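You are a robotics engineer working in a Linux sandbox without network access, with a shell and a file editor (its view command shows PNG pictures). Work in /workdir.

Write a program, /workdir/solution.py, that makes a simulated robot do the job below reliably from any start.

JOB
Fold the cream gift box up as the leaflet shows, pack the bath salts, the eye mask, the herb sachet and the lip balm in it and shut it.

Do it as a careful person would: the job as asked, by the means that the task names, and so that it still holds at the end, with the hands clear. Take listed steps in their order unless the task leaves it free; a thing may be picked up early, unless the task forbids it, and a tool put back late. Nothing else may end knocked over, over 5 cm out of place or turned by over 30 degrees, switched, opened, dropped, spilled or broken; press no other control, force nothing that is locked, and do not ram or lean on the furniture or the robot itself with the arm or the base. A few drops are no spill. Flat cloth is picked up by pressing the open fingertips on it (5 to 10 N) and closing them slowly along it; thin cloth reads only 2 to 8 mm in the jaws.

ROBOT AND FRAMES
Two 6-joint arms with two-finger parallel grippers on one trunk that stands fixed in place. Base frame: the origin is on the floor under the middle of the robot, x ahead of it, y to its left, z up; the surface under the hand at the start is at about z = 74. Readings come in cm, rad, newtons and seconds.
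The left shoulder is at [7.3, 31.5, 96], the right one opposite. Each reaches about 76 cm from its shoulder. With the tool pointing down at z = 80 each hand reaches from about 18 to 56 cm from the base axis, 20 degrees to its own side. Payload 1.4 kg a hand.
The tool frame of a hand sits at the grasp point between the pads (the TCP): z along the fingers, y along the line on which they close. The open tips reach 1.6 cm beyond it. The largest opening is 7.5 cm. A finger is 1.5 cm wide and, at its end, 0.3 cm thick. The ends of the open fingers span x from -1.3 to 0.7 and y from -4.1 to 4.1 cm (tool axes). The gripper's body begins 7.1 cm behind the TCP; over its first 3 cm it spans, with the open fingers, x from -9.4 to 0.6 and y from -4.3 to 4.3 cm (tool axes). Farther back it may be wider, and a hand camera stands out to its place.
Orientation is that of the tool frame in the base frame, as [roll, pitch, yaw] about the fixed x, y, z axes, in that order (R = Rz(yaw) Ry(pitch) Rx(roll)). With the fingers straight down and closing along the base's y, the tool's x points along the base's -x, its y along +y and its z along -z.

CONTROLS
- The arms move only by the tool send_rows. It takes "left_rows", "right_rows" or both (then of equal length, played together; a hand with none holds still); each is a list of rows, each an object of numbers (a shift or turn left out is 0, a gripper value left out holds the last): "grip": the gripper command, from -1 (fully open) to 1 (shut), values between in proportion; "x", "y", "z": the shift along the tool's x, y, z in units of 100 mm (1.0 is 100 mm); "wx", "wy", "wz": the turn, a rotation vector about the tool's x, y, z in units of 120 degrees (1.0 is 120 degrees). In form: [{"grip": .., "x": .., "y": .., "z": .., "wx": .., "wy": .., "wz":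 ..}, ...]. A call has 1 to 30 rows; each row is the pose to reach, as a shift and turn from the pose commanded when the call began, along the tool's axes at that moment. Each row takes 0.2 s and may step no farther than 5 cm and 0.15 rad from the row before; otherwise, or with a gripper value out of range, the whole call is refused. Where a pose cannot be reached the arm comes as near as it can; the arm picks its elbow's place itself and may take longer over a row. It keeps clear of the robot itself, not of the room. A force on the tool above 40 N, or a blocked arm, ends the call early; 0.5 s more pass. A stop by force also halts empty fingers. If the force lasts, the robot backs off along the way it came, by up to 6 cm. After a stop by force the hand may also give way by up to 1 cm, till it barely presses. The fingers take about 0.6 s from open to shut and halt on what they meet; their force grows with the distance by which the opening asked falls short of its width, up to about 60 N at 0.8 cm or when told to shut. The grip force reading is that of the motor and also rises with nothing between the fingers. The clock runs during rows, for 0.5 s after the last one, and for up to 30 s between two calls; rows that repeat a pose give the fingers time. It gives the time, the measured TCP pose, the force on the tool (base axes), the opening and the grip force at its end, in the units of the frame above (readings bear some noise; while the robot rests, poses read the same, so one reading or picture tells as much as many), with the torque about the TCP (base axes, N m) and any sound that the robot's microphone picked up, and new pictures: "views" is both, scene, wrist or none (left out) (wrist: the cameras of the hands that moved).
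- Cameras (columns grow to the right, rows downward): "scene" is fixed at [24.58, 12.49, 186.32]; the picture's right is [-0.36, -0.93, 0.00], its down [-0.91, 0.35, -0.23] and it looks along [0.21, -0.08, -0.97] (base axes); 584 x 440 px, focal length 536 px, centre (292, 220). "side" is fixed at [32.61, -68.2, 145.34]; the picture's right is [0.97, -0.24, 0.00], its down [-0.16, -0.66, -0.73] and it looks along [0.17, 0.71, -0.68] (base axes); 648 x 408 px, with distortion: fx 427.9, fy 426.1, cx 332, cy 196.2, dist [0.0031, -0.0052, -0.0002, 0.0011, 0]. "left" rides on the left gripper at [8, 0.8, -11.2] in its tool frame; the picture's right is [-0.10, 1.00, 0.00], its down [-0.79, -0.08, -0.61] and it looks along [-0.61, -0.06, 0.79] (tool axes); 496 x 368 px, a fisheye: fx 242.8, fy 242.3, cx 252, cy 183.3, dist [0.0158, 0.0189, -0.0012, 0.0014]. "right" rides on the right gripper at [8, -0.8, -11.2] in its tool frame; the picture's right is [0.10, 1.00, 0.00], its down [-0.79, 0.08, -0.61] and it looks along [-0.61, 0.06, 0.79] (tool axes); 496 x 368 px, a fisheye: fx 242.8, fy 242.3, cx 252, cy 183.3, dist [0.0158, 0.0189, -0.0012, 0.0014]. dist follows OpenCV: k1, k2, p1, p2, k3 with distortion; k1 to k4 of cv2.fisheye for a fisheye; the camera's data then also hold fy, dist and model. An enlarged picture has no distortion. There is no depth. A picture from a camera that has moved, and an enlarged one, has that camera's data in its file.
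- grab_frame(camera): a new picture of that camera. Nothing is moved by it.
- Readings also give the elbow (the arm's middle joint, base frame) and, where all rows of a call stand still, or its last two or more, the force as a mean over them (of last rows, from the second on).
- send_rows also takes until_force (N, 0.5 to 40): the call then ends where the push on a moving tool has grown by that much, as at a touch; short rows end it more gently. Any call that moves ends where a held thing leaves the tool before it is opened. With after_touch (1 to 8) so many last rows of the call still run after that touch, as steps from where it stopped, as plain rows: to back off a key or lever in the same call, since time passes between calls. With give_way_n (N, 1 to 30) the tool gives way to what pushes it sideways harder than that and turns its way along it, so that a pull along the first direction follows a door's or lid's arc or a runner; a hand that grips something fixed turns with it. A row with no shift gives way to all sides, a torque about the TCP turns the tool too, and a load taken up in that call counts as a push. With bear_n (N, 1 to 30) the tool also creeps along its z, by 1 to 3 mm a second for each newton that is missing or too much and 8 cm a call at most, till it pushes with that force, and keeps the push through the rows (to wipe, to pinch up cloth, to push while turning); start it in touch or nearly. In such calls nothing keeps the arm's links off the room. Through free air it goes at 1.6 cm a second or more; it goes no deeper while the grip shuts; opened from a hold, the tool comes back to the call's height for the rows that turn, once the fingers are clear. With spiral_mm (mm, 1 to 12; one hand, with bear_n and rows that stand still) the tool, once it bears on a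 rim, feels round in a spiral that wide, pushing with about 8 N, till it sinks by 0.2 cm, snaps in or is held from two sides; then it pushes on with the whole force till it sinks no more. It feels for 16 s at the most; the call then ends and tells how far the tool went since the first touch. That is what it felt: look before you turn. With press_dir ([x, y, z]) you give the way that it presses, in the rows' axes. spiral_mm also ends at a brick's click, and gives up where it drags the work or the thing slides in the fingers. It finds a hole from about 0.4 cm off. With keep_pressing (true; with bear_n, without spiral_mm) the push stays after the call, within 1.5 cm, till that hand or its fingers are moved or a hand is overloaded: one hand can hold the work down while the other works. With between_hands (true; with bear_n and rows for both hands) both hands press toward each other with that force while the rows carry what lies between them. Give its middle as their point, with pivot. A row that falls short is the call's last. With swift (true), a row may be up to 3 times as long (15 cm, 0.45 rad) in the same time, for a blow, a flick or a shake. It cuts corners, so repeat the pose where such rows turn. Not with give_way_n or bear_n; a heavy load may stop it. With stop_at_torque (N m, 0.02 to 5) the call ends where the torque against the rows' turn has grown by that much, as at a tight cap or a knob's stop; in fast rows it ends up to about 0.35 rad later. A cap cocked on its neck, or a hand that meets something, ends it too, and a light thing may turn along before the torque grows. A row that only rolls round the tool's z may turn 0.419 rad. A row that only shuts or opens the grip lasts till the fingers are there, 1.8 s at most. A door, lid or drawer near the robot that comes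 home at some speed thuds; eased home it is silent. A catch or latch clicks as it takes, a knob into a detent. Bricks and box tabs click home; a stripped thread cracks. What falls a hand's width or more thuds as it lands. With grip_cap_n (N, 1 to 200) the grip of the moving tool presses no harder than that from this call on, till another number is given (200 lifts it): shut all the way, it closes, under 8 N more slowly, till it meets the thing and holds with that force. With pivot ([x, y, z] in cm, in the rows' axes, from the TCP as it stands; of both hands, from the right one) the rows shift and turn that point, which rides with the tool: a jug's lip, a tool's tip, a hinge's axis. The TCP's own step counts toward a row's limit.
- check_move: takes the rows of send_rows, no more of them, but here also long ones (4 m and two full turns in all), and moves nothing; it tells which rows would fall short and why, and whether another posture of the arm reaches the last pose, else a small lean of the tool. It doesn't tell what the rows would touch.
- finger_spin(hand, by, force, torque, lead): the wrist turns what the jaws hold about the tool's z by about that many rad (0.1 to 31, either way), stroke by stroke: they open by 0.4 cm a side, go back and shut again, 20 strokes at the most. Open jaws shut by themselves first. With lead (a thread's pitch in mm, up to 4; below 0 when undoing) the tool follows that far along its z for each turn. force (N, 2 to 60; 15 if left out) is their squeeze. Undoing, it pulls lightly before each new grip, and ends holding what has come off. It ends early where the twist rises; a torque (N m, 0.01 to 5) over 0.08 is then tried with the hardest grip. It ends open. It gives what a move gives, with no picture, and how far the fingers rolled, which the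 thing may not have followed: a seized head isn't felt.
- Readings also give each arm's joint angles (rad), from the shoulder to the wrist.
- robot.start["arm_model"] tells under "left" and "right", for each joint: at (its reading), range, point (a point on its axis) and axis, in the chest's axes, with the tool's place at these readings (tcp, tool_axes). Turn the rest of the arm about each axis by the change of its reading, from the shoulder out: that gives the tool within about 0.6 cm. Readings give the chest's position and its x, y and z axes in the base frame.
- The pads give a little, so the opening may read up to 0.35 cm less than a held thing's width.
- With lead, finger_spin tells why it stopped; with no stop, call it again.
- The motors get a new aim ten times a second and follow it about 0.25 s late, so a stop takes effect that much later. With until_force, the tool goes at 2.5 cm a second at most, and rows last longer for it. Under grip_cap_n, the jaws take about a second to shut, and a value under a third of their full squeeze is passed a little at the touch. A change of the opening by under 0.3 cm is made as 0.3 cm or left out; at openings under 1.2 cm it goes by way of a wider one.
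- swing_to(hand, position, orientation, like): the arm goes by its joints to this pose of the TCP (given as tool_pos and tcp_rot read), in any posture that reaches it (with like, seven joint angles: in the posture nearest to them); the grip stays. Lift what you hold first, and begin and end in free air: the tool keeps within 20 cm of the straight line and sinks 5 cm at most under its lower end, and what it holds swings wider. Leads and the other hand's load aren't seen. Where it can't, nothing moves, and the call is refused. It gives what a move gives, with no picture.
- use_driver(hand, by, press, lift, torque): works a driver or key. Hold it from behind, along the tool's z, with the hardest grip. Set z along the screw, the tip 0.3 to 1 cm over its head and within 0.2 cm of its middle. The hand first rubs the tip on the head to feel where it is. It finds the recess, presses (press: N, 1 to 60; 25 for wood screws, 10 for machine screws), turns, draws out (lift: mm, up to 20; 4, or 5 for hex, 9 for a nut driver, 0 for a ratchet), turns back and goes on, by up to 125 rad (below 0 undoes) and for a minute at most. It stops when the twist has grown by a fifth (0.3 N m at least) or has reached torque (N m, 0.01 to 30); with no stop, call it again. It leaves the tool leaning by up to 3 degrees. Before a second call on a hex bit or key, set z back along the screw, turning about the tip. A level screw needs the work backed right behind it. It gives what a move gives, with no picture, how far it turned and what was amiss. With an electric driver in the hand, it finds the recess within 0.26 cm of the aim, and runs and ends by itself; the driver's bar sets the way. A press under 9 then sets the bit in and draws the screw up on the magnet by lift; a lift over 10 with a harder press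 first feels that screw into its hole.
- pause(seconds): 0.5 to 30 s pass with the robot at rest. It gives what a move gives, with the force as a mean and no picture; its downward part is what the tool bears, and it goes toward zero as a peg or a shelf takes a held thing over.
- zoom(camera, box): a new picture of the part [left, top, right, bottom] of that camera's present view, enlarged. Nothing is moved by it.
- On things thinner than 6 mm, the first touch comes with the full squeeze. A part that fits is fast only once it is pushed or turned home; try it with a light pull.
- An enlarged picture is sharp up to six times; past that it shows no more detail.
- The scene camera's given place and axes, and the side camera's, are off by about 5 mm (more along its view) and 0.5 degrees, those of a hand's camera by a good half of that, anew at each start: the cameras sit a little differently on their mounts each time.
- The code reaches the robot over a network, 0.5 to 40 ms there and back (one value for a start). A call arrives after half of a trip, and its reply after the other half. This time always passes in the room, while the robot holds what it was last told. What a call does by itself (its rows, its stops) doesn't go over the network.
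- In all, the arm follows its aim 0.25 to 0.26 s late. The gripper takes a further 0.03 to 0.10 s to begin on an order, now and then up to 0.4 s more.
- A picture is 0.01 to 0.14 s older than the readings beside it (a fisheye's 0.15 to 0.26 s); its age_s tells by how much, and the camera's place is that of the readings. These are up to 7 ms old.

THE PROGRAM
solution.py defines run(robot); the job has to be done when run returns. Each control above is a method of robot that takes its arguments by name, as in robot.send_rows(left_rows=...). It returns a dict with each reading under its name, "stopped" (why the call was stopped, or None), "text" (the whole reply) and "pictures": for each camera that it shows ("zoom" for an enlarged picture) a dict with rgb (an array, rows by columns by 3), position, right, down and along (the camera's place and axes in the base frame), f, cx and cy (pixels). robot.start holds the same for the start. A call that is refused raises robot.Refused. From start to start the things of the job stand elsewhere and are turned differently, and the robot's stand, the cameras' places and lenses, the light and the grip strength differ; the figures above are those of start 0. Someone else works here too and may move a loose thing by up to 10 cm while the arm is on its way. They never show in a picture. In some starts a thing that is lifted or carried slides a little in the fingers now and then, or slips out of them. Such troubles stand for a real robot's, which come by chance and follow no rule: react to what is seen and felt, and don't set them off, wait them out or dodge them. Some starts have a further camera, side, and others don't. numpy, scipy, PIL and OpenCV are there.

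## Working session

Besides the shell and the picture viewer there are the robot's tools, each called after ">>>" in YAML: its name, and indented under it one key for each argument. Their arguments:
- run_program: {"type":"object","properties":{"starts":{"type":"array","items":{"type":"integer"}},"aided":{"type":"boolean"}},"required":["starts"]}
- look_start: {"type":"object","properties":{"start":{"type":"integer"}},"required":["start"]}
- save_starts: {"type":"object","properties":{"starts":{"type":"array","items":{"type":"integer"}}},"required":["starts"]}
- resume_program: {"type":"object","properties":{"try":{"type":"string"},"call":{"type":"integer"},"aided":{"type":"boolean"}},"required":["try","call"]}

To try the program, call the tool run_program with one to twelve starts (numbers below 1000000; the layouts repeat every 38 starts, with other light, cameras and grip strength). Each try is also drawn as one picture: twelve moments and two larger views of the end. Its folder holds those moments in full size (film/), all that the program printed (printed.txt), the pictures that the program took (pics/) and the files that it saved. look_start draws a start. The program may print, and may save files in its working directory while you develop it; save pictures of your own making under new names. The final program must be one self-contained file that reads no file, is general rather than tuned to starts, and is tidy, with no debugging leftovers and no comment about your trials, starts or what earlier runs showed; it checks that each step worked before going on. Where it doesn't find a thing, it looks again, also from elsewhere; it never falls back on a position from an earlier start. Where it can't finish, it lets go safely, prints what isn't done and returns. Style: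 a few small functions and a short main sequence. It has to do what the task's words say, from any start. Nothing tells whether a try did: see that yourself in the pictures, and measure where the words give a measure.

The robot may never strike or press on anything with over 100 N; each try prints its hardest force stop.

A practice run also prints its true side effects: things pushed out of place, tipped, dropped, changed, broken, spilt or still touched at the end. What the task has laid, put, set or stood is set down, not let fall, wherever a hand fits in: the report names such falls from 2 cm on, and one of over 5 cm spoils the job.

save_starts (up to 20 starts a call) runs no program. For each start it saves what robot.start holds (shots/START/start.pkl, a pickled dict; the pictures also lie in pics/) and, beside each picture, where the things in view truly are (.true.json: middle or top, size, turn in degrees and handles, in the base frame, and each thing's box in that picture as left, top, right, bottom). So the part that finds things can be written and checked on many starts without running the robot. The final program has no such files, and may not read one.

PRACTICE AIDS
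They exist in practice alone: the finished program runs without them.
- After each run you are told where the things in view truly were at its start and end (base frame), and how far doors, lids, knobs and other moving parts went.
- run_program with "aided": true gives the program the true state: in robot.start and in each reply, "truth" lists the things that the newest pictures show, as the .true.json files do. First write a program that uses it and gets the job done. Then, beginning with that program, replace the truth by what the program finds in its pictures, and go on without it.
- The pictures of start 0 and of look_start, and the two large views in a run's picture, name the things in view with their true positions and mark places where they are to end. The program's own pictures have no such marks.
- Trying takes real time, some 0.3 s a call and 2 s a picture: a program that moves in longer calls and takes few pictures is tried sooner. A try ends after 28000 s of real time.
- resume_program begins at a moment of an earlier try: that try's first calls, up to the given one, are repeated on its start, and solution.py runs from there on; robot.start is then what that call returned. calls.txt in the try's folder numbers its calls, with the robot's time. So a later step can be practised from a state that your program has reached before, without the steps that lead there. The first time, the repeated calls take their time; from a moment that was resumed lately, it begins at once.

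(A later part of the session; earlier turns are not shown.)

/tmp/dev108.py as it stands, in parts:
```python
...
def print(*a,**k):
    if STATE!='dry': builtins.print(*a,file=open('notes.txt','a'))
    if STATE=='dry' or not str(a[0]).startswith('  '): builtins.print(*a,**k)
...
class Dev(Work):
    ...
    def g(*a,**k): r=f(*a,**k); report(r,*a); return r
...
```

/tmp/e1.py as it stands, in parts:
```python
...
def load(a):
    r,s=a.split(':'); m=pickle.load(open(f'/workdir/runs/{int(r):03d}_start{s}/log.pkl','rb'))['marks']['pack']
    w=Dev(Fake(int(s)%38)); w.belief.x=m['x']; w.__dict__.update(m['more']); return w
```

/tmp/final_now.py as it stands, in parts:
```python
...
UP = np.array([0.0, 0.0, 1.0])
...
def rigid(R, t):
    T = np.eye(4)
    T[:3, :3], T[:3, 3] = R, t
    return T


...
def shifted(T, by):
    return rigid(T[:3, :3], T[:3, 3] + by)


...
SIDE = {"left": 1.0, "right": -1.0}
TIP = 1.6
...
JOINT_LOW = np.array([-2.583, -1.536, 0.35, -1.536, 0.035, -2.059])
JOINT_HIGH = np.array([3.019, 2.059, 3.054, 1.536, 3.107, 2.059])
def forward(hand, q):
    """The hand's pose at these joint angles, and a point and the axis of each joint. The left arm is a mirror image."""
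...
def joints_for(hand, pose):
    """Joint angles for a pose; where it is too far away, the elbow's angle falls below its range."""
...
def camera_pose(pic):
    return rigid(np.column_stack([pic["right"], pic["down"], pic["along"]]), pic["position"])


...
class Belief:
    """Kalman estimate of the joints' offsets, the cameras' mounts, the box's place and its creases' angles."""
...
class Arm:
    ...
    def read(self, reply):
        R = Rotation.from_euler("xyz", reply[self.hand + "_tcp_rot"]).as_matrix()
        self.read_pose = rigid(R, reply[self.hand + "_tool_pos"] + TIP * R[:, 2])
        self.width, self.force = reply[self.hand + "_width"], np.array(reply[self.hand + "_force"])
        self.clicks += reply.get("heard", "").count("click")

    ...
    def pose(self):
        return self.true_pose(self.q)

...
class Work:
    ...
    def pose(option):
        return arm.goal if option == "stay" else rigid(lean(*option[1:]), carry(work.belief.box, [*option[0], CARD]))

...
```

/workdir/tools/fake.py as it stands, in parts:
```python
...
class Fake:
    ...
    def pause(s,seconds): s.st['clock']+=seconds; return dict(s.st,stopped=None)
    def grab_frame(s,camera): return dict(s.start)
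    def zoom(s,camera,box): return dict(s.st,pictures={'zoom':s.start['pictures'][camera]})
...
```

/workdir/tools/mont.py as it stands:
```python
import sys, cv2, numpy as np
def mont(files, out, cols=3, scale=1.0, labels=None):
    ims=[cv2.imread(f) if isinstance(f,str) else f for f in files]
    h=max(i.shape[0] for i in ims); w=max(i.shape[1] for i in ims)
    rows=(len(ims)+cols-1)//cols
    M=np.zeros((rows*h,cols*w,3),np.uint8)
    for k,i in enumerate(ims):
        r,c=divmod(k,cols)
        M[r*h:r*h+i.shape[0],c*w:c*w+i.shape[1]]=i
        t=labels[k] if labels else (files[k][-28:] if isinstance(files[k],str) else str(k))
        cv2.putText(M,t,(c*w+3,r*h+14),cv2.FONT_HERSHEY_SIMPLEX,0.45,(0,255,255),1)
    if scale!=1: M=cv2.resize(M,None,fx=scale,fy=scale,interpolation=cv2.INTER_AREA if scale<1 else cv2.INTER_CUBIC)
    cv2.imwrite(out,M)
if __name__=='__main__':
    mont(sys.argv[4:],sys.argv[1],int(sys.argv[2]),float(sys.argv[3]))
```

View /tmp/m.png

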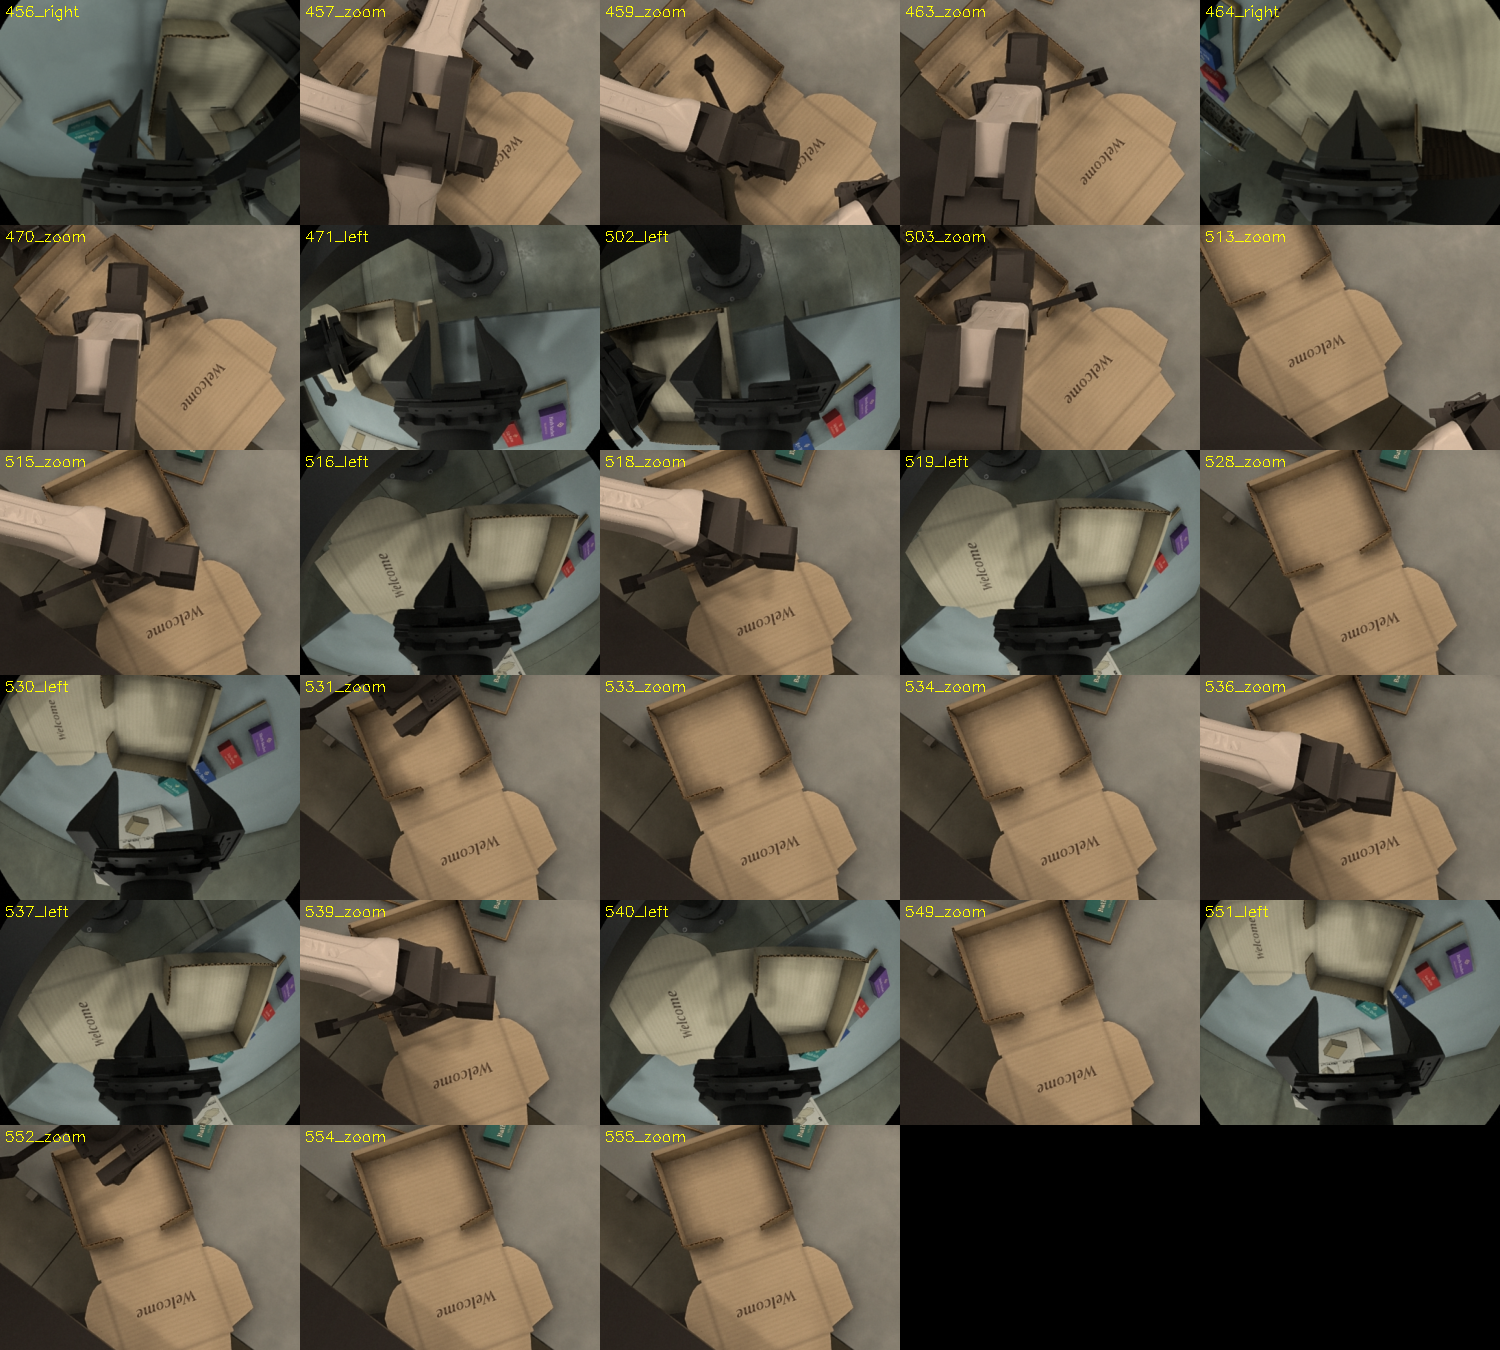

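```bash
cd /workdir && cat runs/136_start2035/pics/502_left.json; echo; cat runs/136_start2035/pics/471_left.json; echo; cat runs/136_start2035/pics/464_right.json; echo; cat runs/136_start2035/pics/503_zoom.json; echo; cat runs/136_start2035/pics/513_zoom.json; echo; ls runs/136_start2035/film; python3 - <<'E'
import cv2,numpy as np
d='/workdir/runs/136_start2035/pics/'
a=[cv2.resize(cv2.imread(d+n+'.png'),(750,560)) for n in('502_left','503_zoom','470_zoom','513_zoom')]
a[0]=np.clip(a[0]*1.6,0,255).astype(np.uint8)
cv2.imwrite('/tmp/m.png',np.vstack([np.hstack(a[:2]),np.hstack(a[2:])]))
E
cat src/dev.py | head -120; cat src/m1.py; cat tools/mk.py
```

```text
{"position": [25.72, 2.57, 93.53], "right": [0.2226, 0.9701, 0.0962], "down": [0.9588, -0.2358, 0.1588], "along": [0.1767, 0.0569, -0.9826], "f": 242.8, "cx": 252.0, "cy": 183.3, "fy": 242.3, "dist": [0.0158, 0.0189, -0.0012, 0.0014], "model": "fisheye", "age_s": 0.189}
{"position": [27.1, 13.7, 95.57], "right": [0.1409, 0.9372, -0.3192], "down": [0.9798, -0.0858, 0.1806], "along": [0.1419, -0.3382, -0.9303], "f": 242.8, "cx": 252.0, "cy": 183.3, "fy": 242.3, "dist": [0.0158, 0.0189, -0.0012, 0.0014], "model": "fisheye", "age_s": 0.192}
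{"position": [39.62, -20.02, 85.12], "right": [-0.5755, -0.7886, -0.2167], "down": [-0.5909, 0.2179, 0.7767], "along": [-0.5653, 0.5751, -0.5915], "f": 242.8, "cx": 252.0, "cy": 183.3, "fy": 242.3, "dist": [0.0158, 0.0189, -0.0012, 0.0014], "model": "fisheye", "age_s": 0.224}
{"position": [19.47, -33.19, 189.08], "right": [0.5931, -0.8051, 0.0], "down": [-0.7796, -0.5743, -0.2499], "along": [0.2012, 0.1482, -0.9683], "f": 1089.2, "cx": 328.6, "cy": 123.0, "age_s": 0.08}
{"position": [19.47, -33.19, 189.08], "right": [0.5931, -0.8051, 0.0], "down": [-0.7796, -0.5743, -0.2499], "along": [0.2012, 0.1482, -0.9683], "f": 1085.5, "cx": 335.4, "cy": 124.3, "age_s": 0.046}
00_0s.png
01_41s.png
02_73s.png
03_107s.png
04_152s.png
05_216s.png
06_274s.png
07_394s.png
08_557s.png
09_732s.png
10_813s.png
11_937s.png


import copy, pickle, base64, time, os
ONCE=False
np.set_printoptions(precision=2,suppress=True,linewidth=170)
SHORT={'right side':'side+','left side':'side-','right front ear':'front ear+','left front ear':'front ear-','right back ear':'back ear+','left back ear':'back ear-','front wall':'front','wall top':'top','inner wall':'inner','back wall':'back','lid':'lid','right lid wing':'wing+','left lid wing':'wing-','lid flap':'flap'}
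import builtins
def print(*a,**k):
    if STATE!='dry': builtins.print(*a,file=open('notes.txt','a'))
    if STATE=='dry' or not str(a[0]).startswith('  '): builtins.print(*a,**k)
class Spy:
    def __init__(s,robot): s.r=robot; s.start=robot.start; s.T={}; s.n=0; s.log=[]; s.Refused=robot.Refused; s.clock=0; s.note(robot.start)
    def note(s,r):
        s.now={t['name']:t for t in r.get('truth',[])}; s.T.update(s.now); s.clock=r.get('clock',s.clock); s.last=r
        if 'cream gift box lid' in s.now and 'cream gift box back wall' not in s.now and 'cream gift box back wall' in s.T:
            b=s.T['cream gift box']; p=turn(UP,-b['yaw'])@(np.array(s.now['cream gift box lid']['pivot'])-b['centre']); s.T['cream gift box back wall']=dict(s.T['cream gift box back wall'],now=np.degrees(np.arctan2(p[2]-.05,p[1]-7.91)))
        for k,v in r.items():
            if any(w in k for w in('sound','heard','micro','click','thud','out of reach')) or k=='stopped' and v: print('  !!',s.n,k,v)
        if re.search('click|thud|crack',r.get('text','')): print('  !! text',s.n,[l for l in r['text'].split('\n') if re.search('click|thud|crack',l)])
        s.log.append({'n':s.n,**{k:v for k,v in r.items() if k not in('pictures','text')}})
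    def __getattr__(s,name):
        def f(**kw):
            r=getattr(s.r,name)(**kw); s.n+=1; s.note(r); return r
        return f
    def angles(s,T=None): return {SHORT[n[15:]]:t['now'] for n,t in (T or s.now).items() if 'now' in t and n[15:] in SHORT}
def brief(d): return ' '.join(f"{k.replace(' ear','E').replace('front','f').replace('back','b').replace('side','s')}={v:.0f}" for k,v in d.items() if abs(v)>.5)
def true_edge(start):
    t=next(t for t in start['truth'] if t['name']=='cream gift box'); return EDGES[min(EDGES,key=lambda k:np.hypot(k[0]-t['centre'][0],k[1]-t['centre'][1]))]
class Dev(Work):
    verbose=True
    def __init__(s,robot):
        Work.__init__(s,Spy(robot)); s.views=[]; s.marks={}; s.t0=time.time()
        if STATE and STATE!='dry':
            d=min(pickle.loads(base64.b64decode(STATE)),key=lambda d:sum(np.abs(a.read_pose-v['read_pose']).sum() for a,v in zip(s.arms,d['arms']))); s.belief.x,s.belief.P,s.robot.n,s.robot.T=d['x'],d['P'],d['n'],d['T']
            for a,v in zip(s.arms,d['arms']): a.__dict__.update(v)
            s.__dict__.update(d['more']); s.holder=next((a for a in s.arms if a.hand==d['holder']),None)
    def state(s):
        more={k:copy.copy(v) for k,v in s.__dict__.items() if k in('edge','gifts','board','packed','things','tints','expected')}; more['scene']={k:v for k,v in s.scene.items() if k!='rgb'}
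        return dict(holder=s.holder and s.holder.hand,x=s.belief.x.copy(),P=s.belief.P.copy(),n=s.robot.n,T=dict(s.robot.T),arms=[{k:v for k,v in a.__dict__.items() if k not in('robot','belief','partner')} for a in s.arms],more=more)
    def errors(s,names=()):
        t=s.robot.T.get('cream gift box')
        if not t: return brief(s.belief.angles)
        A=s.robot.angles(s.robot.T); B=s.belief.angles; e=s.belief['box'][:2]-t['centre'][:2]
        return f"off {e[0]:.1f} {e[1]:.1f} {(np.degrees(s.belief['box'][3])-t['yaw']+180)%360-180:.1f} "+' '.join(f"{brief({k:1})[:-2]}={B[k]:.0f}({A[k]:.0f})" for k in A if k in names or abs(A[k]-B[k])>4)
    def mark(s,name):
        s.marks[name]=s.state(); s.save()
        print(f'== {name} {s.robot.n} t={s.robot.clock:.0f}'); print('  ==',f'real {time.time()-s.t0:.0f} cpu {time.process_time():.0f}',s.belief['box'][[0,1,3]]*[1,1,57.3],s.errors(),'|',brief(s.robot.angles(s.robot.T)))
    def save(s): pickle.dump(dict(log=s.robot.log,marks=s.marks,views=s.views,joints=JOINTS),open('log.pkl','wb'))
    def local(s,a): return carry(inverse(s.belief.box),a.pose[:3,3])
    def note(s,arm,step,force):
        if s.verbose:
            A=s.robot.angles(s.robot.T); print('    ',s.robot.n,' '.join(f"{v:.0f}>{A.get(k,np.nan):.0f}" for k,v in step.angles.items()),*([f"| s {A.get('side+',np.nan):.0f} {A.get('side-',np.nan):.0f} e {A.get('front ear+',np.nan):.0f} {A.get('front ear-',np.nan):.0f} w {arm.width}"] if 'inner' in step.angles else []),s.local(arm),'lack',s.belief.box[:3,:3].T@arm.lack,'F',force.round(1))
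    def true_gift(s,name): t=s.robot.T.get(name,dict(centre=[0,0,0],yaw=0)); return np.array([*t['centre'],np.radians(t['yaw'])])
def after(name,report):
    f=globals()[name]
    def g(*a,**k): r=f(*a,**k); report(r,*a); return r
    globals()[name]=g
W=None; SHARES=[]
after('seen',lambda v,w,pic,arm=None:w.views.append(dict(w.state(),hand=arm and arm.hand,pic={k:v for k,v in pic.items() if k!='rgb'},jpg=None if STATE=='dry' else cv2.imencode('.jpg',pic['rgb'],[cv2.IMWRITE_JPEG_QUALITY,93,cv2.IMWRITE_JPEG_SAMPLING_FACTOR,cv2.IMWRITE_JPEG_SAMPLING_FACTOR_444])[1])))
after('fit_box',lambda r,v:SHARES.append(round(float(r),2)))
_locate=locate
def locate(w,views,*a):
    arm=views[-1].arm; was=arm and w.local(arm); SHARES.clear(); r=_locate(w,views,*a); print('  locate',w.robot.n,SHARES,f'moved {r:.1f}',*([arm.hand,w.local(arm)-was] if arm else []),w.errors()); return r
_look=look
def look(w,arm=None,away=False): e=w.expected; _look(w,arm,away); print('  look',w.robot.n,'expected',brief(e),'|',w.errors(e))
after('find_gift',lambda r,v,name,g:W and print('  gift',W.robot.n,name,v.name,np.array(v.area),r if r is None else (r-W.true_gift(name)+[0,0,0,np.pi/2])%[1e9,1e9,1e9,np.pi]*[0,0,0,57.3]+[*(r-W.true_gift(name))[:3],-90]))
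after('find_in_hand',lambda r,v,name,held:W and print('  in hand',name,'seen',r[:3,3],r[:3,2],'planned',held[:3,3],held[:3,2],'true',(inverse(placed(W.true_gift(name)))@v.arm.pose)[:3,3],W.robot.T.get(name,{}).get('tilt')))
def true_box(w): t=w.robot.T.get('cream gift box',dict(centre=[0,0],yaw=0)); return placed([*t['centre'][:2],74,np.radians(t['yaw'])])
after('room_beside',lambda r,w,name:print('  room',name,f'{r:.1f}',carry(inverse(w.belief.box),w.gifts[name][:3]),'true',carry(inverse(true_box(w)),w.true_gift(name)[:3]),w.robot.T.get(name,{}).get('tilt')))


_share=share_out
def share_out(*a):
    t=time.time(); c,*p=_share(*a)
    if c<UNFIT: print(f'  plan {c:.1f} at',a[0].belief['box'][[0,1,3]]*[1,1,57.3],p[0].hand,p[1],'pin',*(['stay'] if p[2] is None else [p[2]] if isinstance(p[2],tuple) else [p[2][:2,3],(-p[2][:3,2]).round(2),p[2][:3,0].round(1)]),f'{time.time()-t:.1f}s')
    return c,*p
_slide=slide
def slide(work,place):
    r=_slide(work,place); print('  slid',r,place*[1,1,1,57.3],work.belief['box']*[1,1,1,57.3]); return r
def steps_run(robot,todo):
    global W
    W=w=Dev(robot); names=[n for n,_ in todo]
    try:
        for name,f in todo[names.index(FROM)+1 if FROM else 0:]:
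            (f(w) if ONCE else persist(w,f)); w.mark(name)
            if name==UNTIL: break
    except Trouble as e: print('TROUBLE',e); w.mark('trouble')
    finally: w.save()


def explain(work,hand,q,width,others=()):
    B=arm_balls(hand,q,width); g=gaps_to_panels(B,work.panels({})); k=np.unravel_index(g.argmin(),g.shape)
    return f"margin {np.minimum(q-JOINT_LOW,JOINT_HIGH-q)} panel {list(PANELS)[k[0]]} ball {k[1]} {g.min():.1f} table {(B[:,2]-B[:,3]-TABLE).min():.1f} things {gap_between(B,work.things):.1f} trunk {gaps_to_ledge(B[:-LINKS],1,TRUNK_FRONT,TRUNK_TOP).min():.1f} other {[round(gap_between(B[:-4],o),1) for o in others]}"
_travel=travel
def travel(work,arm,pose,*a):
    try: _travel(work,arm,pose,*a)
    except Trouble as e:
        if 'clear way' in str(e):
            for T in(arm.goal,pose): print('   ',T[:3,3],explain(work,arm.hand,joints_for(arm.hand,T),arm.width,[bulk(arm.partner)]))
        raise

_play=Arm.play; JOINTS=[]
def play(a,steps,**o):
    before=joints_for(a.hand,a.read_pose); _play(a,steps,**o)
    JOINTS.append((a.robot.n,a.hand,before,joints_for(a.hand,a.read_pose),joints_for(a.hand,a.aim),a.wanted,a.lead,a.push,a.force))
Arm.play=play
EDGES={(47.1, -4.6): 29.6, (46.4, -1.6): 24.6, (36.0, -15.1): 23.8, (48.0, -33.9): 28.6, (52.8, -7.5): 32.8, (42.6, -17.1): 23.8, (40.0, -19.8): 23.4, (51.0, -16.0): 29.2, (29.3, -6.5): 18.3, (49.5, -14.8): 26.4, (42.8, -19.5): 28.9, (33.0, -10.9): 18.2, (45.4, -19.2): 29.4, (43.2, -8.8): 29.6, (35.9, -18.1): 19.8, (41.4, -5.6): 28.6, (45.7, -14.6): 34.0, (38.4, -18.6): 24.2, (46.5, -20.7): 34.0, (48.1, -12.8): 27.8, (42.8, -7.9): 26.8, (43.5, -28.6): 27.2, (43.4, -2.5): 27.8, (53.4, -23.9): 33.8, (53.6, -25.0): 38.4, (38.9, -16.5): 19.0, (51.0, -20.1): 33.6, (35.2, -18.2): 19.6, (47.2, -3.9): 28.8, (35.6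, -18.7): 22.2, (47.5, -8.5): 24.8, (52.5, -17.9): 29.0, (41.0, -9.7): 24.4, (45.6, -23.3): 29.0, (43.6, -20.2): 23.6, (42.0, -22.7): 23.8, (46.5, -4.2): 33.4, (34.3, -6.1): 19.6}
_sq=square_ears
def square_ears(w): print('  square',w.robot.n); _sq(w); print('  squared',w.robot.n,w.errors(BACK_EARS))
TODO=[('survey',survey),('ready',get_ready),('sides',fold_sides),('ears',fold_ears),('up',fold_front),('front',roll_front),('back',fold_back),('lid',fold_lid),('check',check_front),('pack',pack),('shut',shut),('home',press_home)]
def run(robot): steps_run(robot,TODO)
"""mk.py main.py [until] [run from]"""
import sys,glob,pickle,base64,py_compile,os
mods=os.environ.get('MODS','kin model cam est see arm body plan watch fold place pack').split()
a=sys.argv[1:]+[None]*4
src=''.join(open(f'/workdir/src/{m}.py').read() for m in mods)+open('/workdir/src/dev.py').read()+'\n'+open('/workdir/src/'+a[0]).read()
state=None
if a[2]:
    M=[]
    for one in a[2].split(','):
        r=one.split(':'); d=sorted(glob.glob('/workdir/runs/%03d_'%int(r[0])+('start'+r[1] if r[1:] else '*')))[0]; M.append(pickle.load(open(d+'/log.pkl','rb'))['marks'][a[3]])
        print(os.path.basename(d),'call',M[-1]['n'])
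    state=base64.b64encode(pickle.dumps(M))
open('/workdir/solution.py','w').write(src+f'\nUNTIL={a[1]!r}\nFROM={a[3]!r}\nSTATE={state!r}\n'); py_compile.compile('/workdir/solution.py',doraise=True)
```

View /tmp/m.png

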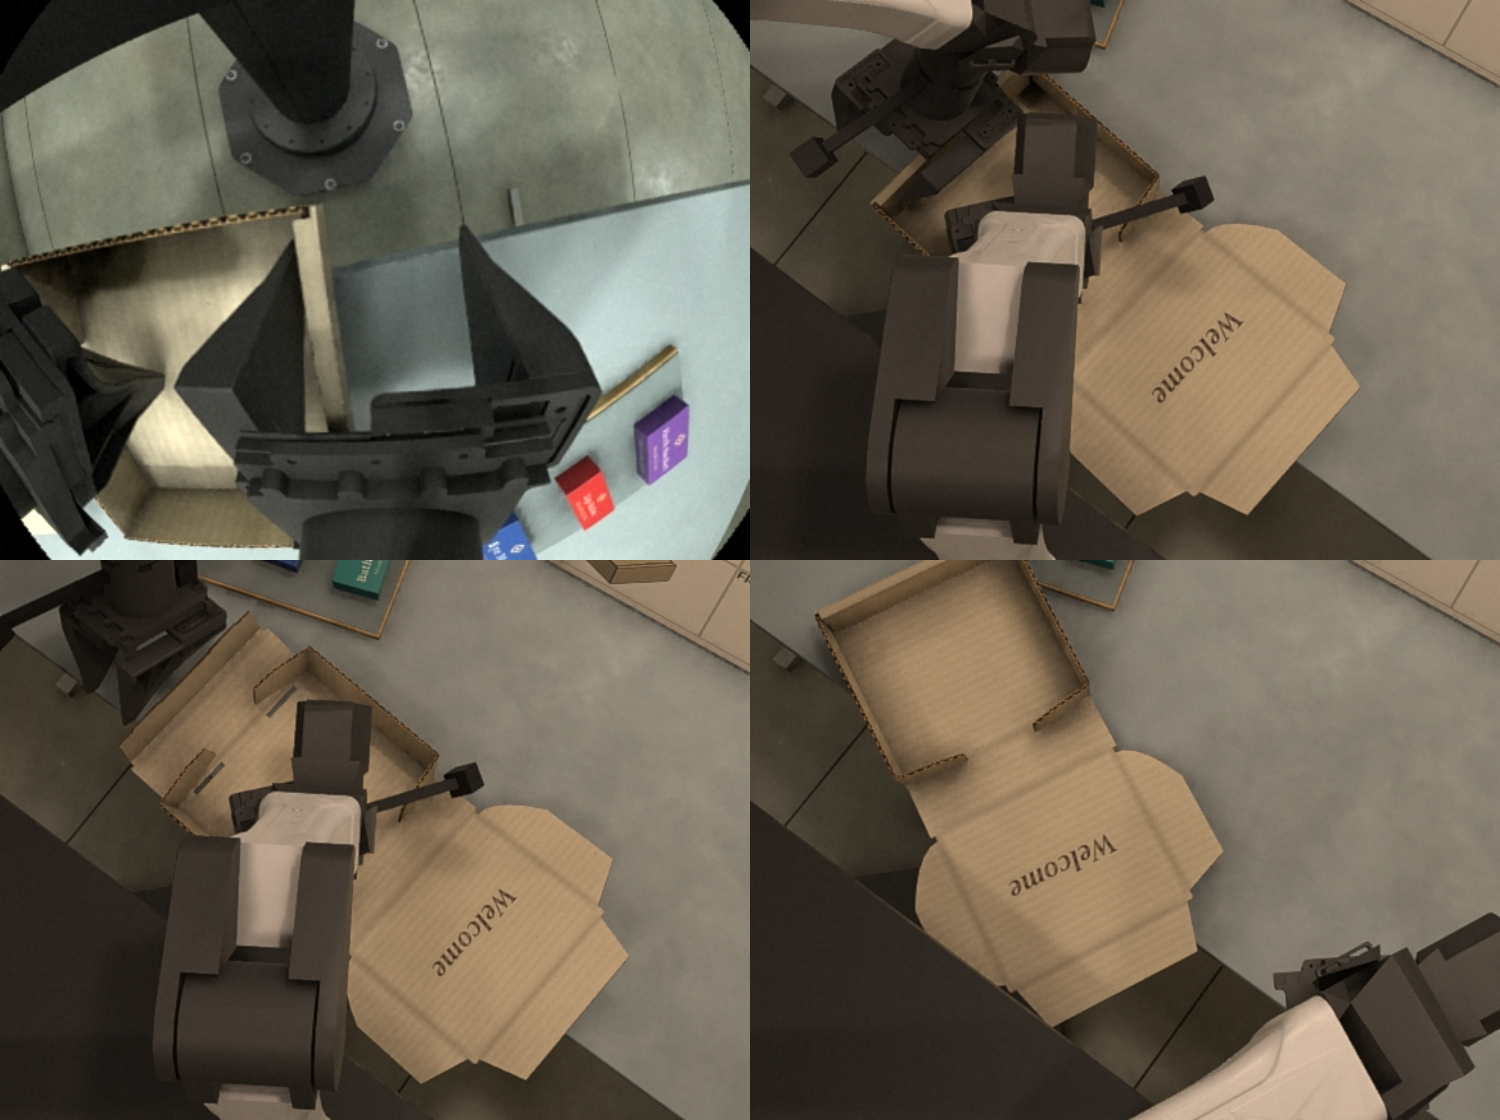

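```bash
cd /workdir && cat src/kin.py | sed -n 1,140p; grep -n "def camera_pose" -A6 src/cam.py; grep -n "MOUNT\|SPREAD" src/*.py | head -20; ls tools
```

```text
import re
from collections import namedtuple
from contextlib import contextmanager, suppress
from functools import lru_cache, partial
from itertools import chain, islice, permutations, product

import numpy as np
import cv2
from scipy.spatial.distance import cdist
from scipy.spatial.transform import Rotation

# ---------------------------------------------------------------- geometry
# Lengths are in cm. A hand's pose is a 4 x 4 matrix: the tool's axes, placed at the fingertips.

UP = np.array([0.0, 0.0, 1.0])


def unit(v):
    v = np.asarray(v, float)
    return v / (np.linalg.norm(v) + 1e-12)


def cross(a, b):
    return np.array([a[1] * b[2] - a[2] * b[1], a[2] * b[0] - a[0] * b[2], a[0] * b[1] - a[1] * b[0]])


def rotation(vector):
    return cv2.Rodrigues(np.asarray(vector, float))[0]


def rotvec(R):
    return Rotation.from_matrix(R).as_rotvec()


def turn(axis, degrees):
    return rotation(unit(axis) * np.radians(degrees))


def heading(degrees):
    return np.array([np.cos(np.radians(degrees)), np.sin(np.radians(degrees)), 0.0])


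def rigid(R, t):
    T = np.eye(4)
    T[:3, :3], T[:3, 3] = R, t
    return T


def placed(place):
    """The pose of something that stands at x, y, z and is turned about the upright."""
    return rigid(rotation(place[3] * UP), place[:3])


def nudge(six):
    return rigid(rotation(six[3:]), six[:3])


def inverse(T):
    return rigid(T[:3, :3].T, -T[:3, :3].T @ T[:3, 3])


def carry(T, points):
    return np.asarray(points, float) @ T[:3, :3].T + T[:3, 3]


def shifted(T, by):
    return rigid(T[:3, :3], T[:3, 3] + by)


def at_height(T, z):
    return shifted(T, (z - T[2, 3]) * UP)


def between(A, B, part):
    R = A[:3, :3] @ rotation(part * rotvec(A[:3, :3].T @ B[:3, :3]))
    return rigid(R, A[:3, 3] + part * (B[:3, 3] - A[:3, 3]))


def apart(A, B):
    """Distance (cm) and angle (rad) between two poses."""
    return np.linalg.norm(B[:3, 3] - A[:3, 3]), np.linalg.norm(rotvec(A[:3, :3].T @ B[:3, :3]))


def frame(z, x):
    """Tool axes with the fingers along z and the hand camera towards x."""
    z = unit(z)
    x = unit(np.asarray(x, float) - z * np.dot(x, z))
    return np.column_stack([x, cross(z, x), z])


def lean(towards, tilt, camera):
    """Tool axes pointing down with the camera on one heading, then leant over towards another (degrees)."""
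    return turn(cross(UP, heading(towards)), tilt) @ frame(-UP, heading(camera))


# ---------------------------------------------------------------- the arms

SIDE = {"left": 1.0, "right": -1.0}
TIP = 1.6
ARM_BASE = np.array([6.0, -30.0, 96.0])
JOINT_LOW = np.array([-2.583, -1.536, 0.35, -1.536, 0.035, -2.059])
JOINT_HIGH = np.array([3.019, 2.059, 3.054, 1.536, 3.107, 2.059])


def forward(hand, q):
    """The hand's pose at these joint angles, and a point and the axis of each joint. The left arm is a mirror image."""
    mirror = np.array([1.0, -SIDE[hand], 1.0])
    out, n = heading(np.degrees(q[0])), heading(np.degrees(q[0]) + 90)

    def along(pitch):
        return np.sin(pitch) * out + np.cos(pitch) * UP

    shoulder = ARM_BASE + 2.0 * out
    elbow = shoulder + 26.4 * along(q[1])
    fore = elbow + 24.5 * along(q[1] + q[2]) - 6.0 * along(q[1] + q[2] + np.pi / 2)
    u = along(q[1] + q[2] + q[3])
    wrist = fore + 7.4 * u
    z, x0 = np.cos(q[4]) * n + np.sin(q[4]) * u, cross(n, u)
    x = np.cos(q[5]) * x0 + np.sin(q[5]) * cross(z, x0)
    pose = rigid(frame(z * mirror, x * mirror), (wrist + (16.63 + TIP) * z + 4.4 * x) * mirror)
    points = np.array([ARM_BASE, shoulder, elbow, fore, wrist, wrist]) * mirror
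    return pose, points, np.array([UP, n, n, n, x0, z]) * mirror * mirror[1]


def joints_for(hand, pose):
    """Joint angles for a pose; where it is too far away, the elbow's angle falls below its range."""
    mirror = np.array([1.0, -SIDE[hand], 1.0])
    x, z = pose[:3, 0] * mirror, pose[:3, 2] * mirror
    wrist = pose[:3, 3] * mirror - (16.63 + TIP) * z - 4.4 * x - ARM_BASE
    q1 = np.arctan2(wrist[1], wrist[0])
    out, n = heading(np.degrees(q1)), heading(np.degrees(q1) + 90)
    pitch = np.arctan2(z @ out, z[2])
    u = np.sin(pitch) * out + np.cos(pitch) * UP
    r, h = (wrist - 7.4 * u) @ out - 2.0, wrist[2] - 7.4 * u[2]
    a, b = 26.4, np.hypot(24.5, 6.0)
    c = (r * r + h * h - a * a - b * b) / (2 * a * b)
    bend = np.arccos(np.clip(c, -1, 1))
    q2 = np.arctan2(r, h) - np.arctan2(b * np.sin(bend), a + b * np.cos(bend))
    q3 = bend + np.arctan2(6.0, 24.5) - max(0.0, c - 1)
    q4 = (pitch - q2 - q3 + np.pi) % (2 * np.pi) - np.pi
5:def camera_pose(pic):
6-    return rigid(np.column_stack([pic["right"], pic["down"], pic["along"]]), pic["position"])
7-
8-
9-def pixels(pic, c):
10-    """Pixel indices (column, row) of points given in the camera's own axes."""
11-    z = np.maximum(c[..., 2], 1e-6)
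src/est.py:6:MOUNT = [0.3] * 3 + [0.007] * 3
src/est.py:9:SPREAD = {"left": OFFSETS, "right": OFFSETS, "left camera": MOUNT, "right camera": MOUNT,
src/est.py:18:        ends = np.cumsum([len(s) for s in SPREAD.values()])
src/est.py:19:        self.index = {name: np.arange(end - len(s), end) for (name, s), end in zip(SPREAD.items(), ends)}
src/est.py:22:        self.P = np.diag(np.concatenate(list(SPREAD.values())) ** 2)
src/est.py:210:    belief.assume("sway", 0, SPREAD["sway"])
src/watch.py:128:        belief.assume("box", find_box(view, work.edge + np.arange(3, 40, 3), range(-45, 25, 3), range(0, 360, 15)), SPREAD["box"])
at.py
bx.py
clicks.py
dr.py
dry.py
dup.py
fake.py
final.py
g.py
grips.py
inhand.py
j1.py
j2.py
jt.py
kn.py
latchread.py
layouts.py
lib.py
lidpush.py
log.py
meet.py
mk.py
mk.sh
mont.py
mv.py
n.py
packed.py
r1.py
raise.py
rect.py
rl.sh
ro.py
rs.py
scan.py
sh.py
sh2.py
sheet.py
shutcost.py
sub.py
sv.py
swing.py
swing2.py
swing3.py
t1.py
t10.py
t2.py
t3.py
t4.py
t5.py
t6.py
t7.py
t8.py
t9.py
tr.py
u1.py
u2.py
ul.py
ul2.py
v1.py
v2.py
views.py
why.py
```

```bash
cd /workdir && cat tools/lib.py | head -60; cat tools/fake.py | head -80; cat tools/dry.py
```

```text
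import sys,json,glob,pickle,os
sys.path.insert(0,'/workdir/tools')
from mont import mont
for _f in os.environ.get('MODS','kin model cam est arm').split():
    exec(open(f'/workdir/src/{_f}.py').read())
np.set_printoptions(precision=2,suppress=True,linewidth=170)
def load(f):
    p={k:(np.array(v) if isinstance(v,list) else v) for k,v in json.load(open(f[:-4]+'.json')).items()}
    p['rgb']=np.ascontiguousarray(cv2.imread(f)[...,::-1]); return p
def truthT(T):
    if isinstance(T,list): T={t['name']:t for t in T}
    t=T['cream gift box']; return rigid(turn(UP,t['yaw']),[*t['centre'][:2],74.0])

class FakeRobot:
    def __init__(s,start): s.start=start
"""dry run of solution.py with an ideal robot: fake.py START"""
import sys,json,pickle,numpy as np,copy
from scipy.spatial.transform import Rotation as Ro
class Fake:
    Refused=RuntimeError
    def __init__(s,start):
        s.start=pickle.load(open(f'/workdir/shots/{start}/start.pkl','rb')); s.truth=json.load(open(f'/workdir/shots/{start}/pics/000_scene.true.json'))['things']
        s.start['truth']=s.truth; s.st={k:v for k,v in s.start.items() if k not in('pictures','text')}
    def send_rows(s,**kw):
        n=0
        for h in('left','right'):
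            if h+'_rows' in kw:
                n=len(kw[h+'_rows']); assert n<=30
                r=kw[h+'_rows'][-1]; R=Ro.from_euler('xyz',s.st[h+'_tcp_rot'])
                s.st[h+'_tool_pos']=np.array(s.st[h+'_tool_pos'])+R.apply([r['x']*10,r['y']*10,r['z']*10])
                s.st[h+'_tcp_rot']=(R*Ro.from_rotvec(np.radians(120)*np.array([r['wx'],r['wy'],r['wz']]))).as_euler('xyz')
                if 'grip' in r: s.st[h+'_width']=getattr(s,'thing',3.3) if 'grip_cap_n' in kw else (1-r['grip'])*3.75
        s.st['clock']+=.2*n+.5
        return dict(s.st,stopped=None)
    def pause(s,seconds): s.st['clock']+=seconds; return dict(s.st,stopped=None)
    def grab_frame(s,camera): return dict(s.start)
    def zoom(s,camera,box): return dict(s.st,pictures={'zoom':s.start['pictures'][camera]})
    def swing_to(s,**k): return dict(s.st,stopped=None)
import os,sys,json,pickle,glob
sys.path.insert(0,'/workdir/tools')
from fake import Fake
from mont import mont
for _f in os.environ.get('MODS','kin model cam est see arm body plan watch fold place pack').split()+['dev']:
    exec(compile(open(f'/workdir/src/{_f}.py').read(),f'/workdir/src/{_f}.py','exec'),globals())
STATE='dry'
Arm.q=property(lambda s: s.wanted if hasattr(s,'wanted') else joints_for(s.hand,s.read_pose))
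```

```bash
cd /workdir && cat > tools/w1.py <<'E'
exec(open('/workdir/tools/dry.py').read())
def pose_from(f,hand):
    p=json.load(open(f)); C=camera_pose({k:np.array(v) for k,v in p.items() if k in('right','down','along','position')})
    s=SIDE[hand]; M=rigid(np.column_stack([[-.1*s,1,0],[-.79,-.08*s,-.61],[-.61,-.06*s,.79]]),[8,.8*s,-11.2-TIP])
    T=C@np.linalg.inv(M); u,_,v=np.linalg.svd(T[:3,:3]); T[:3,:3]=u@v; return T
d='/workdir/runs/136_start2035/pics/'
for n,h in(('471_left','left'),('502_left','left'),('464_right','right')):
    T=pose_from(d+n+'.json',h); q=joints_for(h,T); print(n,T[:3,3],T[:3,2],q,'margin',np.minimum(q-JOINT_LOW,JOINT_HIGH-q))
    q=joints_for(h,T@rigid(np.eye(3),-4*UP)); print('   back4',np.minimum(q-JOINT_LOW,JOINT_HIGH-q))
    for up in (2,6): q=joints_for(h,shifted(T,up*UP)); print('   up',up,np.minimum(q-JOINT_LOW,JOINT_HIGH-q))
import glob
print([g for g in glob.glob('/workdir/runs/1[0-3]*_start*') if int(g.split('start')[1].split('_')[0])%38==21 and os.path.exists(g+'/log.pkl')])
E
python3 tools/w1.py
```

```text
471_left [27.77  8.72 81.3 ] [-0.49 -0.22 -0.85] [0.48 0.77 1.61 1.14 1.14 0.27] margin [2.53 1.29 1.26 0.39 1.11 1.78]
   back4 [2.58 1.3  1.13 0.24 1.12 1.83]
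   up 2 [2.53 1.33 1.24 0.33 1.11 1.78]
   up 6 [2.53 1.4  1.18 0.21 1.11 1.78]
502_left [26.94  3.76 78.5 ] [-0.45  0.19 -0.87] [0.74 1.05 1.18 1.4  1.41 0.6 ] margin [2.28 1.01 0.83 0.14 1.37 1.46]
   back4 [ 2.3   0.98  0.62 -0.04  1.38  1.48]
   up 2 [2.28 1.05 0.81 0.09 1.37 1.46]
   up 6 [ 2.28  1.11  0.76 -0.02  1.37  1.46]
464_right [ 31.98 -11.7   75.06] [-0.09  0.32 -0.94] [ 0.56  0.39  2.32  0.34  1.25 -1.87] margin [2.46 1.67 0.74 1.2  1.21 0.19]
   back4 [2.51 1.8  0.77 1.03 1.21 0.14]
   up 2 [2.46 1.74 0.76 1.11 1.21 0.19]
   up 6 [2.46 1.75 0.82 0.94 1.21 0.19]
['/workdir/runs/107_start515', '/workdir/runs/102_start401']
```

```bash
cd /workdir && cat > tools/w2.py <<'E'
exec(open('/workdir/tools/dry.py').read())
R=[]
for g in sorted(glob.glob('/workdir/runs/1[0-3]*_start*')):
    if not os.path.exists(g+'/log.pkl'): continue
    try: m=pickle.load(open(g+'/log.pkl','rb'))['marks'].get('front')
    except Exception: continue
    if not m or not m['holder']: continue
    B=Belief(); B.x=m['x']
    a=next(a for a in m['arms'] if a['hand']!=m['holder']); h=a['hand']
    goal=forward(h,a['wanted']+B[h])[0]; q=joints_for(h,a['read_pose']); pose=forward(h,q+B[h])[0]
    qb=joints_for(h,pose@rigid(np.eye(3),-4*UP))-B[h]
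    R.append((np.minimum(qb-JOINT_LOW,JOINT_HIGH-qb).min(),goal[2,3],pose[2,3],a['read_pose'][2,3],g.split('/')[-1],h))
R.sort(); print(len(R))
for r in R[:14]: print(np.array(r[:4]),*r[4:])
A=np.array([r[:4] for r in R]); print(np.percentile(A,[0,5,25,50,75,100],axis=0))
E
python3 tools/w2.py
```

```text
100
[-0.29 79.98 80.13 80.27] 127_start529 left
[-0.29 80.04 80.35 80.93] 108_start548 left
[-0.27 80.11 80.38 80.31] 107_start529 left
[-0.27 80.05 80.14 80.11] 127_start415 left
[-0.26 80.06 80.34 80.46] 107_start530 left
[-0.25 79.49 79.29 79.73] 102_start382 left
[-0.25 81.14 81.51 81.37] 127_start527 left
[-0.24 81.09 80.87 80.9 ] 108_start563 right
[-0.24 79.78 80.15 80.88] 108_start535 left
[-0.23 80.02 79.82 79.68] 108_start549 left
[-0.21 80.81 80.48 80.61] 105_start430 left
[-0.21 80.71 80.94 81.74] 107_start528 left
[-0.19 80.88 81.11 81.49] 102_start400 left
[-0.19 80.05 80.49 80.87] 135_start2015 left
[[-0.29 79.49 79.29 79.68]
 [-0.25 79.61 79.63 79.87]
 [-0.12 79.83 79.91 80.27]
 [-0.05 80.05 80.34 80.68]
 [ 0.02 80.92 81.01 81.44]
 [ 0.43 81.18 81.51 82.62]]
```

```bash
cd /workdir && cat > tools/w3.py <<'E'
exec(open('/workdir/tools/dry.py').read())
def pose_from(p,hand):
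    C=camera_pose(p)
    s=SIDE[hand]; M=rigid(np.column_stack([[-.1*s,1,0],[-.79,-.08*s,-.61],[-.61,-.06*s,.79]]),[8,.8*s,-11.2-TIP])
    T=C@np.linalg.inv(M); u,_,v=np.linalg.svd(T[:3,:3]); T[:3,:3]=u@v; return T
for g in ['107_start515','102_start401','127_start529','135_start2015','102_start382','135_start425','135_start393']:
    L=pickle.load(open('/workdir/runs/'+g+'/log.pkl','rb')); m=L['marks']['front']
    B=Belief(); B.x=m['x']
    a=next(a for a in m['arms'] if a['hand']!=m['holder']); h=a['hand']
    v=[v for v in L['views'] if v['n']<=m['n'] and v['hand']==h][-1]
    T=pose_from(v['pic'],h); goal=forward(h,a['wanted']+B[h])[0]
    print(g,h,v['n'],m['n'],'pic',T[:3,3],T[:3,2],'read',a['read_pose'][:3,3],'goal',goal[:3,3],goal[:3,2],'\n   wanted',a['wanted'],'offs',B[h],'box',B['box']*[1,1,1,57.3])
E
python3 tools/w3.py
```

```text
107_start515 left 461 462 pic [28.05 -5.01 82.07] [-0.47 -0.06 -0.88] read [28.2  -4.92 82.1 ] goal [29.29 -5.56 81.13] [-0.42 -0.07 -0.9 ] 
   wanted [0.76 1.11 0.91 1.46 1.19 0.88] offs [ 0.    0.   -0.01 -0.05  0.03  0.01] box [ 36.96 -11.59  74.   189.39]
102_start401 left 435 436 pic [29.24 -6.55 81.72] [-0.43 -0.16 -0.89] read [29.33 -6.48 81.74] goal [30.15 -7.09 81.01] [-0.39 -0.17 -0.9 ] 
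   wanted [0.74 1.02 1.06 1.3  1.13 1.13] offs [ 0.    0.   -0.   -0.06  0.04  0.01] box [ 36.92 -12.24  73.99 204.28]
127_start529 left 512 513 pic [31.09 -4.64 80.25] [-0.31  0.03 -0.95] read [31.21 -4.61 80.27] goal [31.32 -3.79 79.98] [-0.34  0.04 -0.94] 
   wanted [0.8  1.21 0.69 1.49 1.36 0.62] offs [-0.02  0.01 -0.    0.02 -0.01  0.03] box [ 36.94 -11.82  73.99 174.47]
135_start2015 left 537 538 pic [32.82 -0.31 80.83] [-0.37  0.   -0.93] read [32.97 -0.26 80.87] goal [33.19  0.01 80.05] [-0.34  0.04 -0.94] 
   wanted [0.68 1.15 0.83 1.48 1.34 0.56] offs [ 0.01 -0.    0.   -0.02  0.04  0.01] box [ 37.7   -7.73  73.92 174.78]
102_start382 left 464 465 pic [29.89 -8.94 79.69] [-0.33 -0.05 -0.94] read [30.06 -8.84 79.73] goal [29.01 -9.49 79.49] [-0.35 -0.04 -0.93] 
   wanted [0.84 1.26 0.6  1.47 1.28 0.87] offs [ 0.01 -0.    0.04 -0.01 -0.01  0.13] box [ 36.99 -16.    74.   189.55]
135_start425 left 471 472 pic [30.49 -1.19 80.19] [-0.34 -0.01 -0.94] read [30.61 -1.17 80.23] goal [31.05 -0.25 79.88] [-0.35  0.03 -0.94] 
   wanted [0.73 1.03 1.05 1.33 1.34 0.64] offs [-0.01  0.03 -0.04  0.04  0.03 -0.03] box [ 37.05  -8.09  73.99 174.79]
135_start393 left 464 465 pic [31.94  1.37 80.77] [-0.37  0.06 -0.93] read [32.06  1.41 80.81] goal [30.76 -0.07 79.89] [-0.35  0.04 -0.94] 
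   wanted [0.69 1.08 0.97 1.44 1.38 0.56] offs [ 0.04 -0.03  0.06 -0.08 -0.01  0.05] box [ 36.73  -8.22  74.05 174.81]
```

```bash
cd /workdir && cat > solution.py <<'E'
import numpy as np
from scipy.spatial.transform import Rotation as Ro
np.set_printoptions(precision=2,suppress=True,linewidth=170)
def show(tag,r):
    R=Ro.from_euler('xyz',r['left_tcp_rot']).as_matrix()
    print(tag,np.array(r['left_tool_pos'])+1.6*R[:,2],R[:,2],'F',r['left_force'],'w',r['left_width'],r['left_finger_force'],'RF',r['right_force'],r.get('stopped'),r.get('heard'),
          {t['name'][15:]:t['now'] for t in r.get('truth',[]) if 'now' in t and ('front' in t['name'] or 'inner' in t['name'] or 'top' in t['name'] or 'side' in t['name'])})
def run(robot):
    show('start',robot.start)
    show('pause',robot.pause(seconds=1))
    show('zoom',robot.zoom(camera='left',box=[130,110,290,230]))
    show('zoom',robot.grab_frame(camera='left'))
    if 'side' in robot.start.get('pictures',{}): robot.grab_frame(camera='side')
    robot.grab_frame(camera='right')
    robot.zoom(camera='right',box=[100,60,300,210])
E
```

```text
(no output)
```

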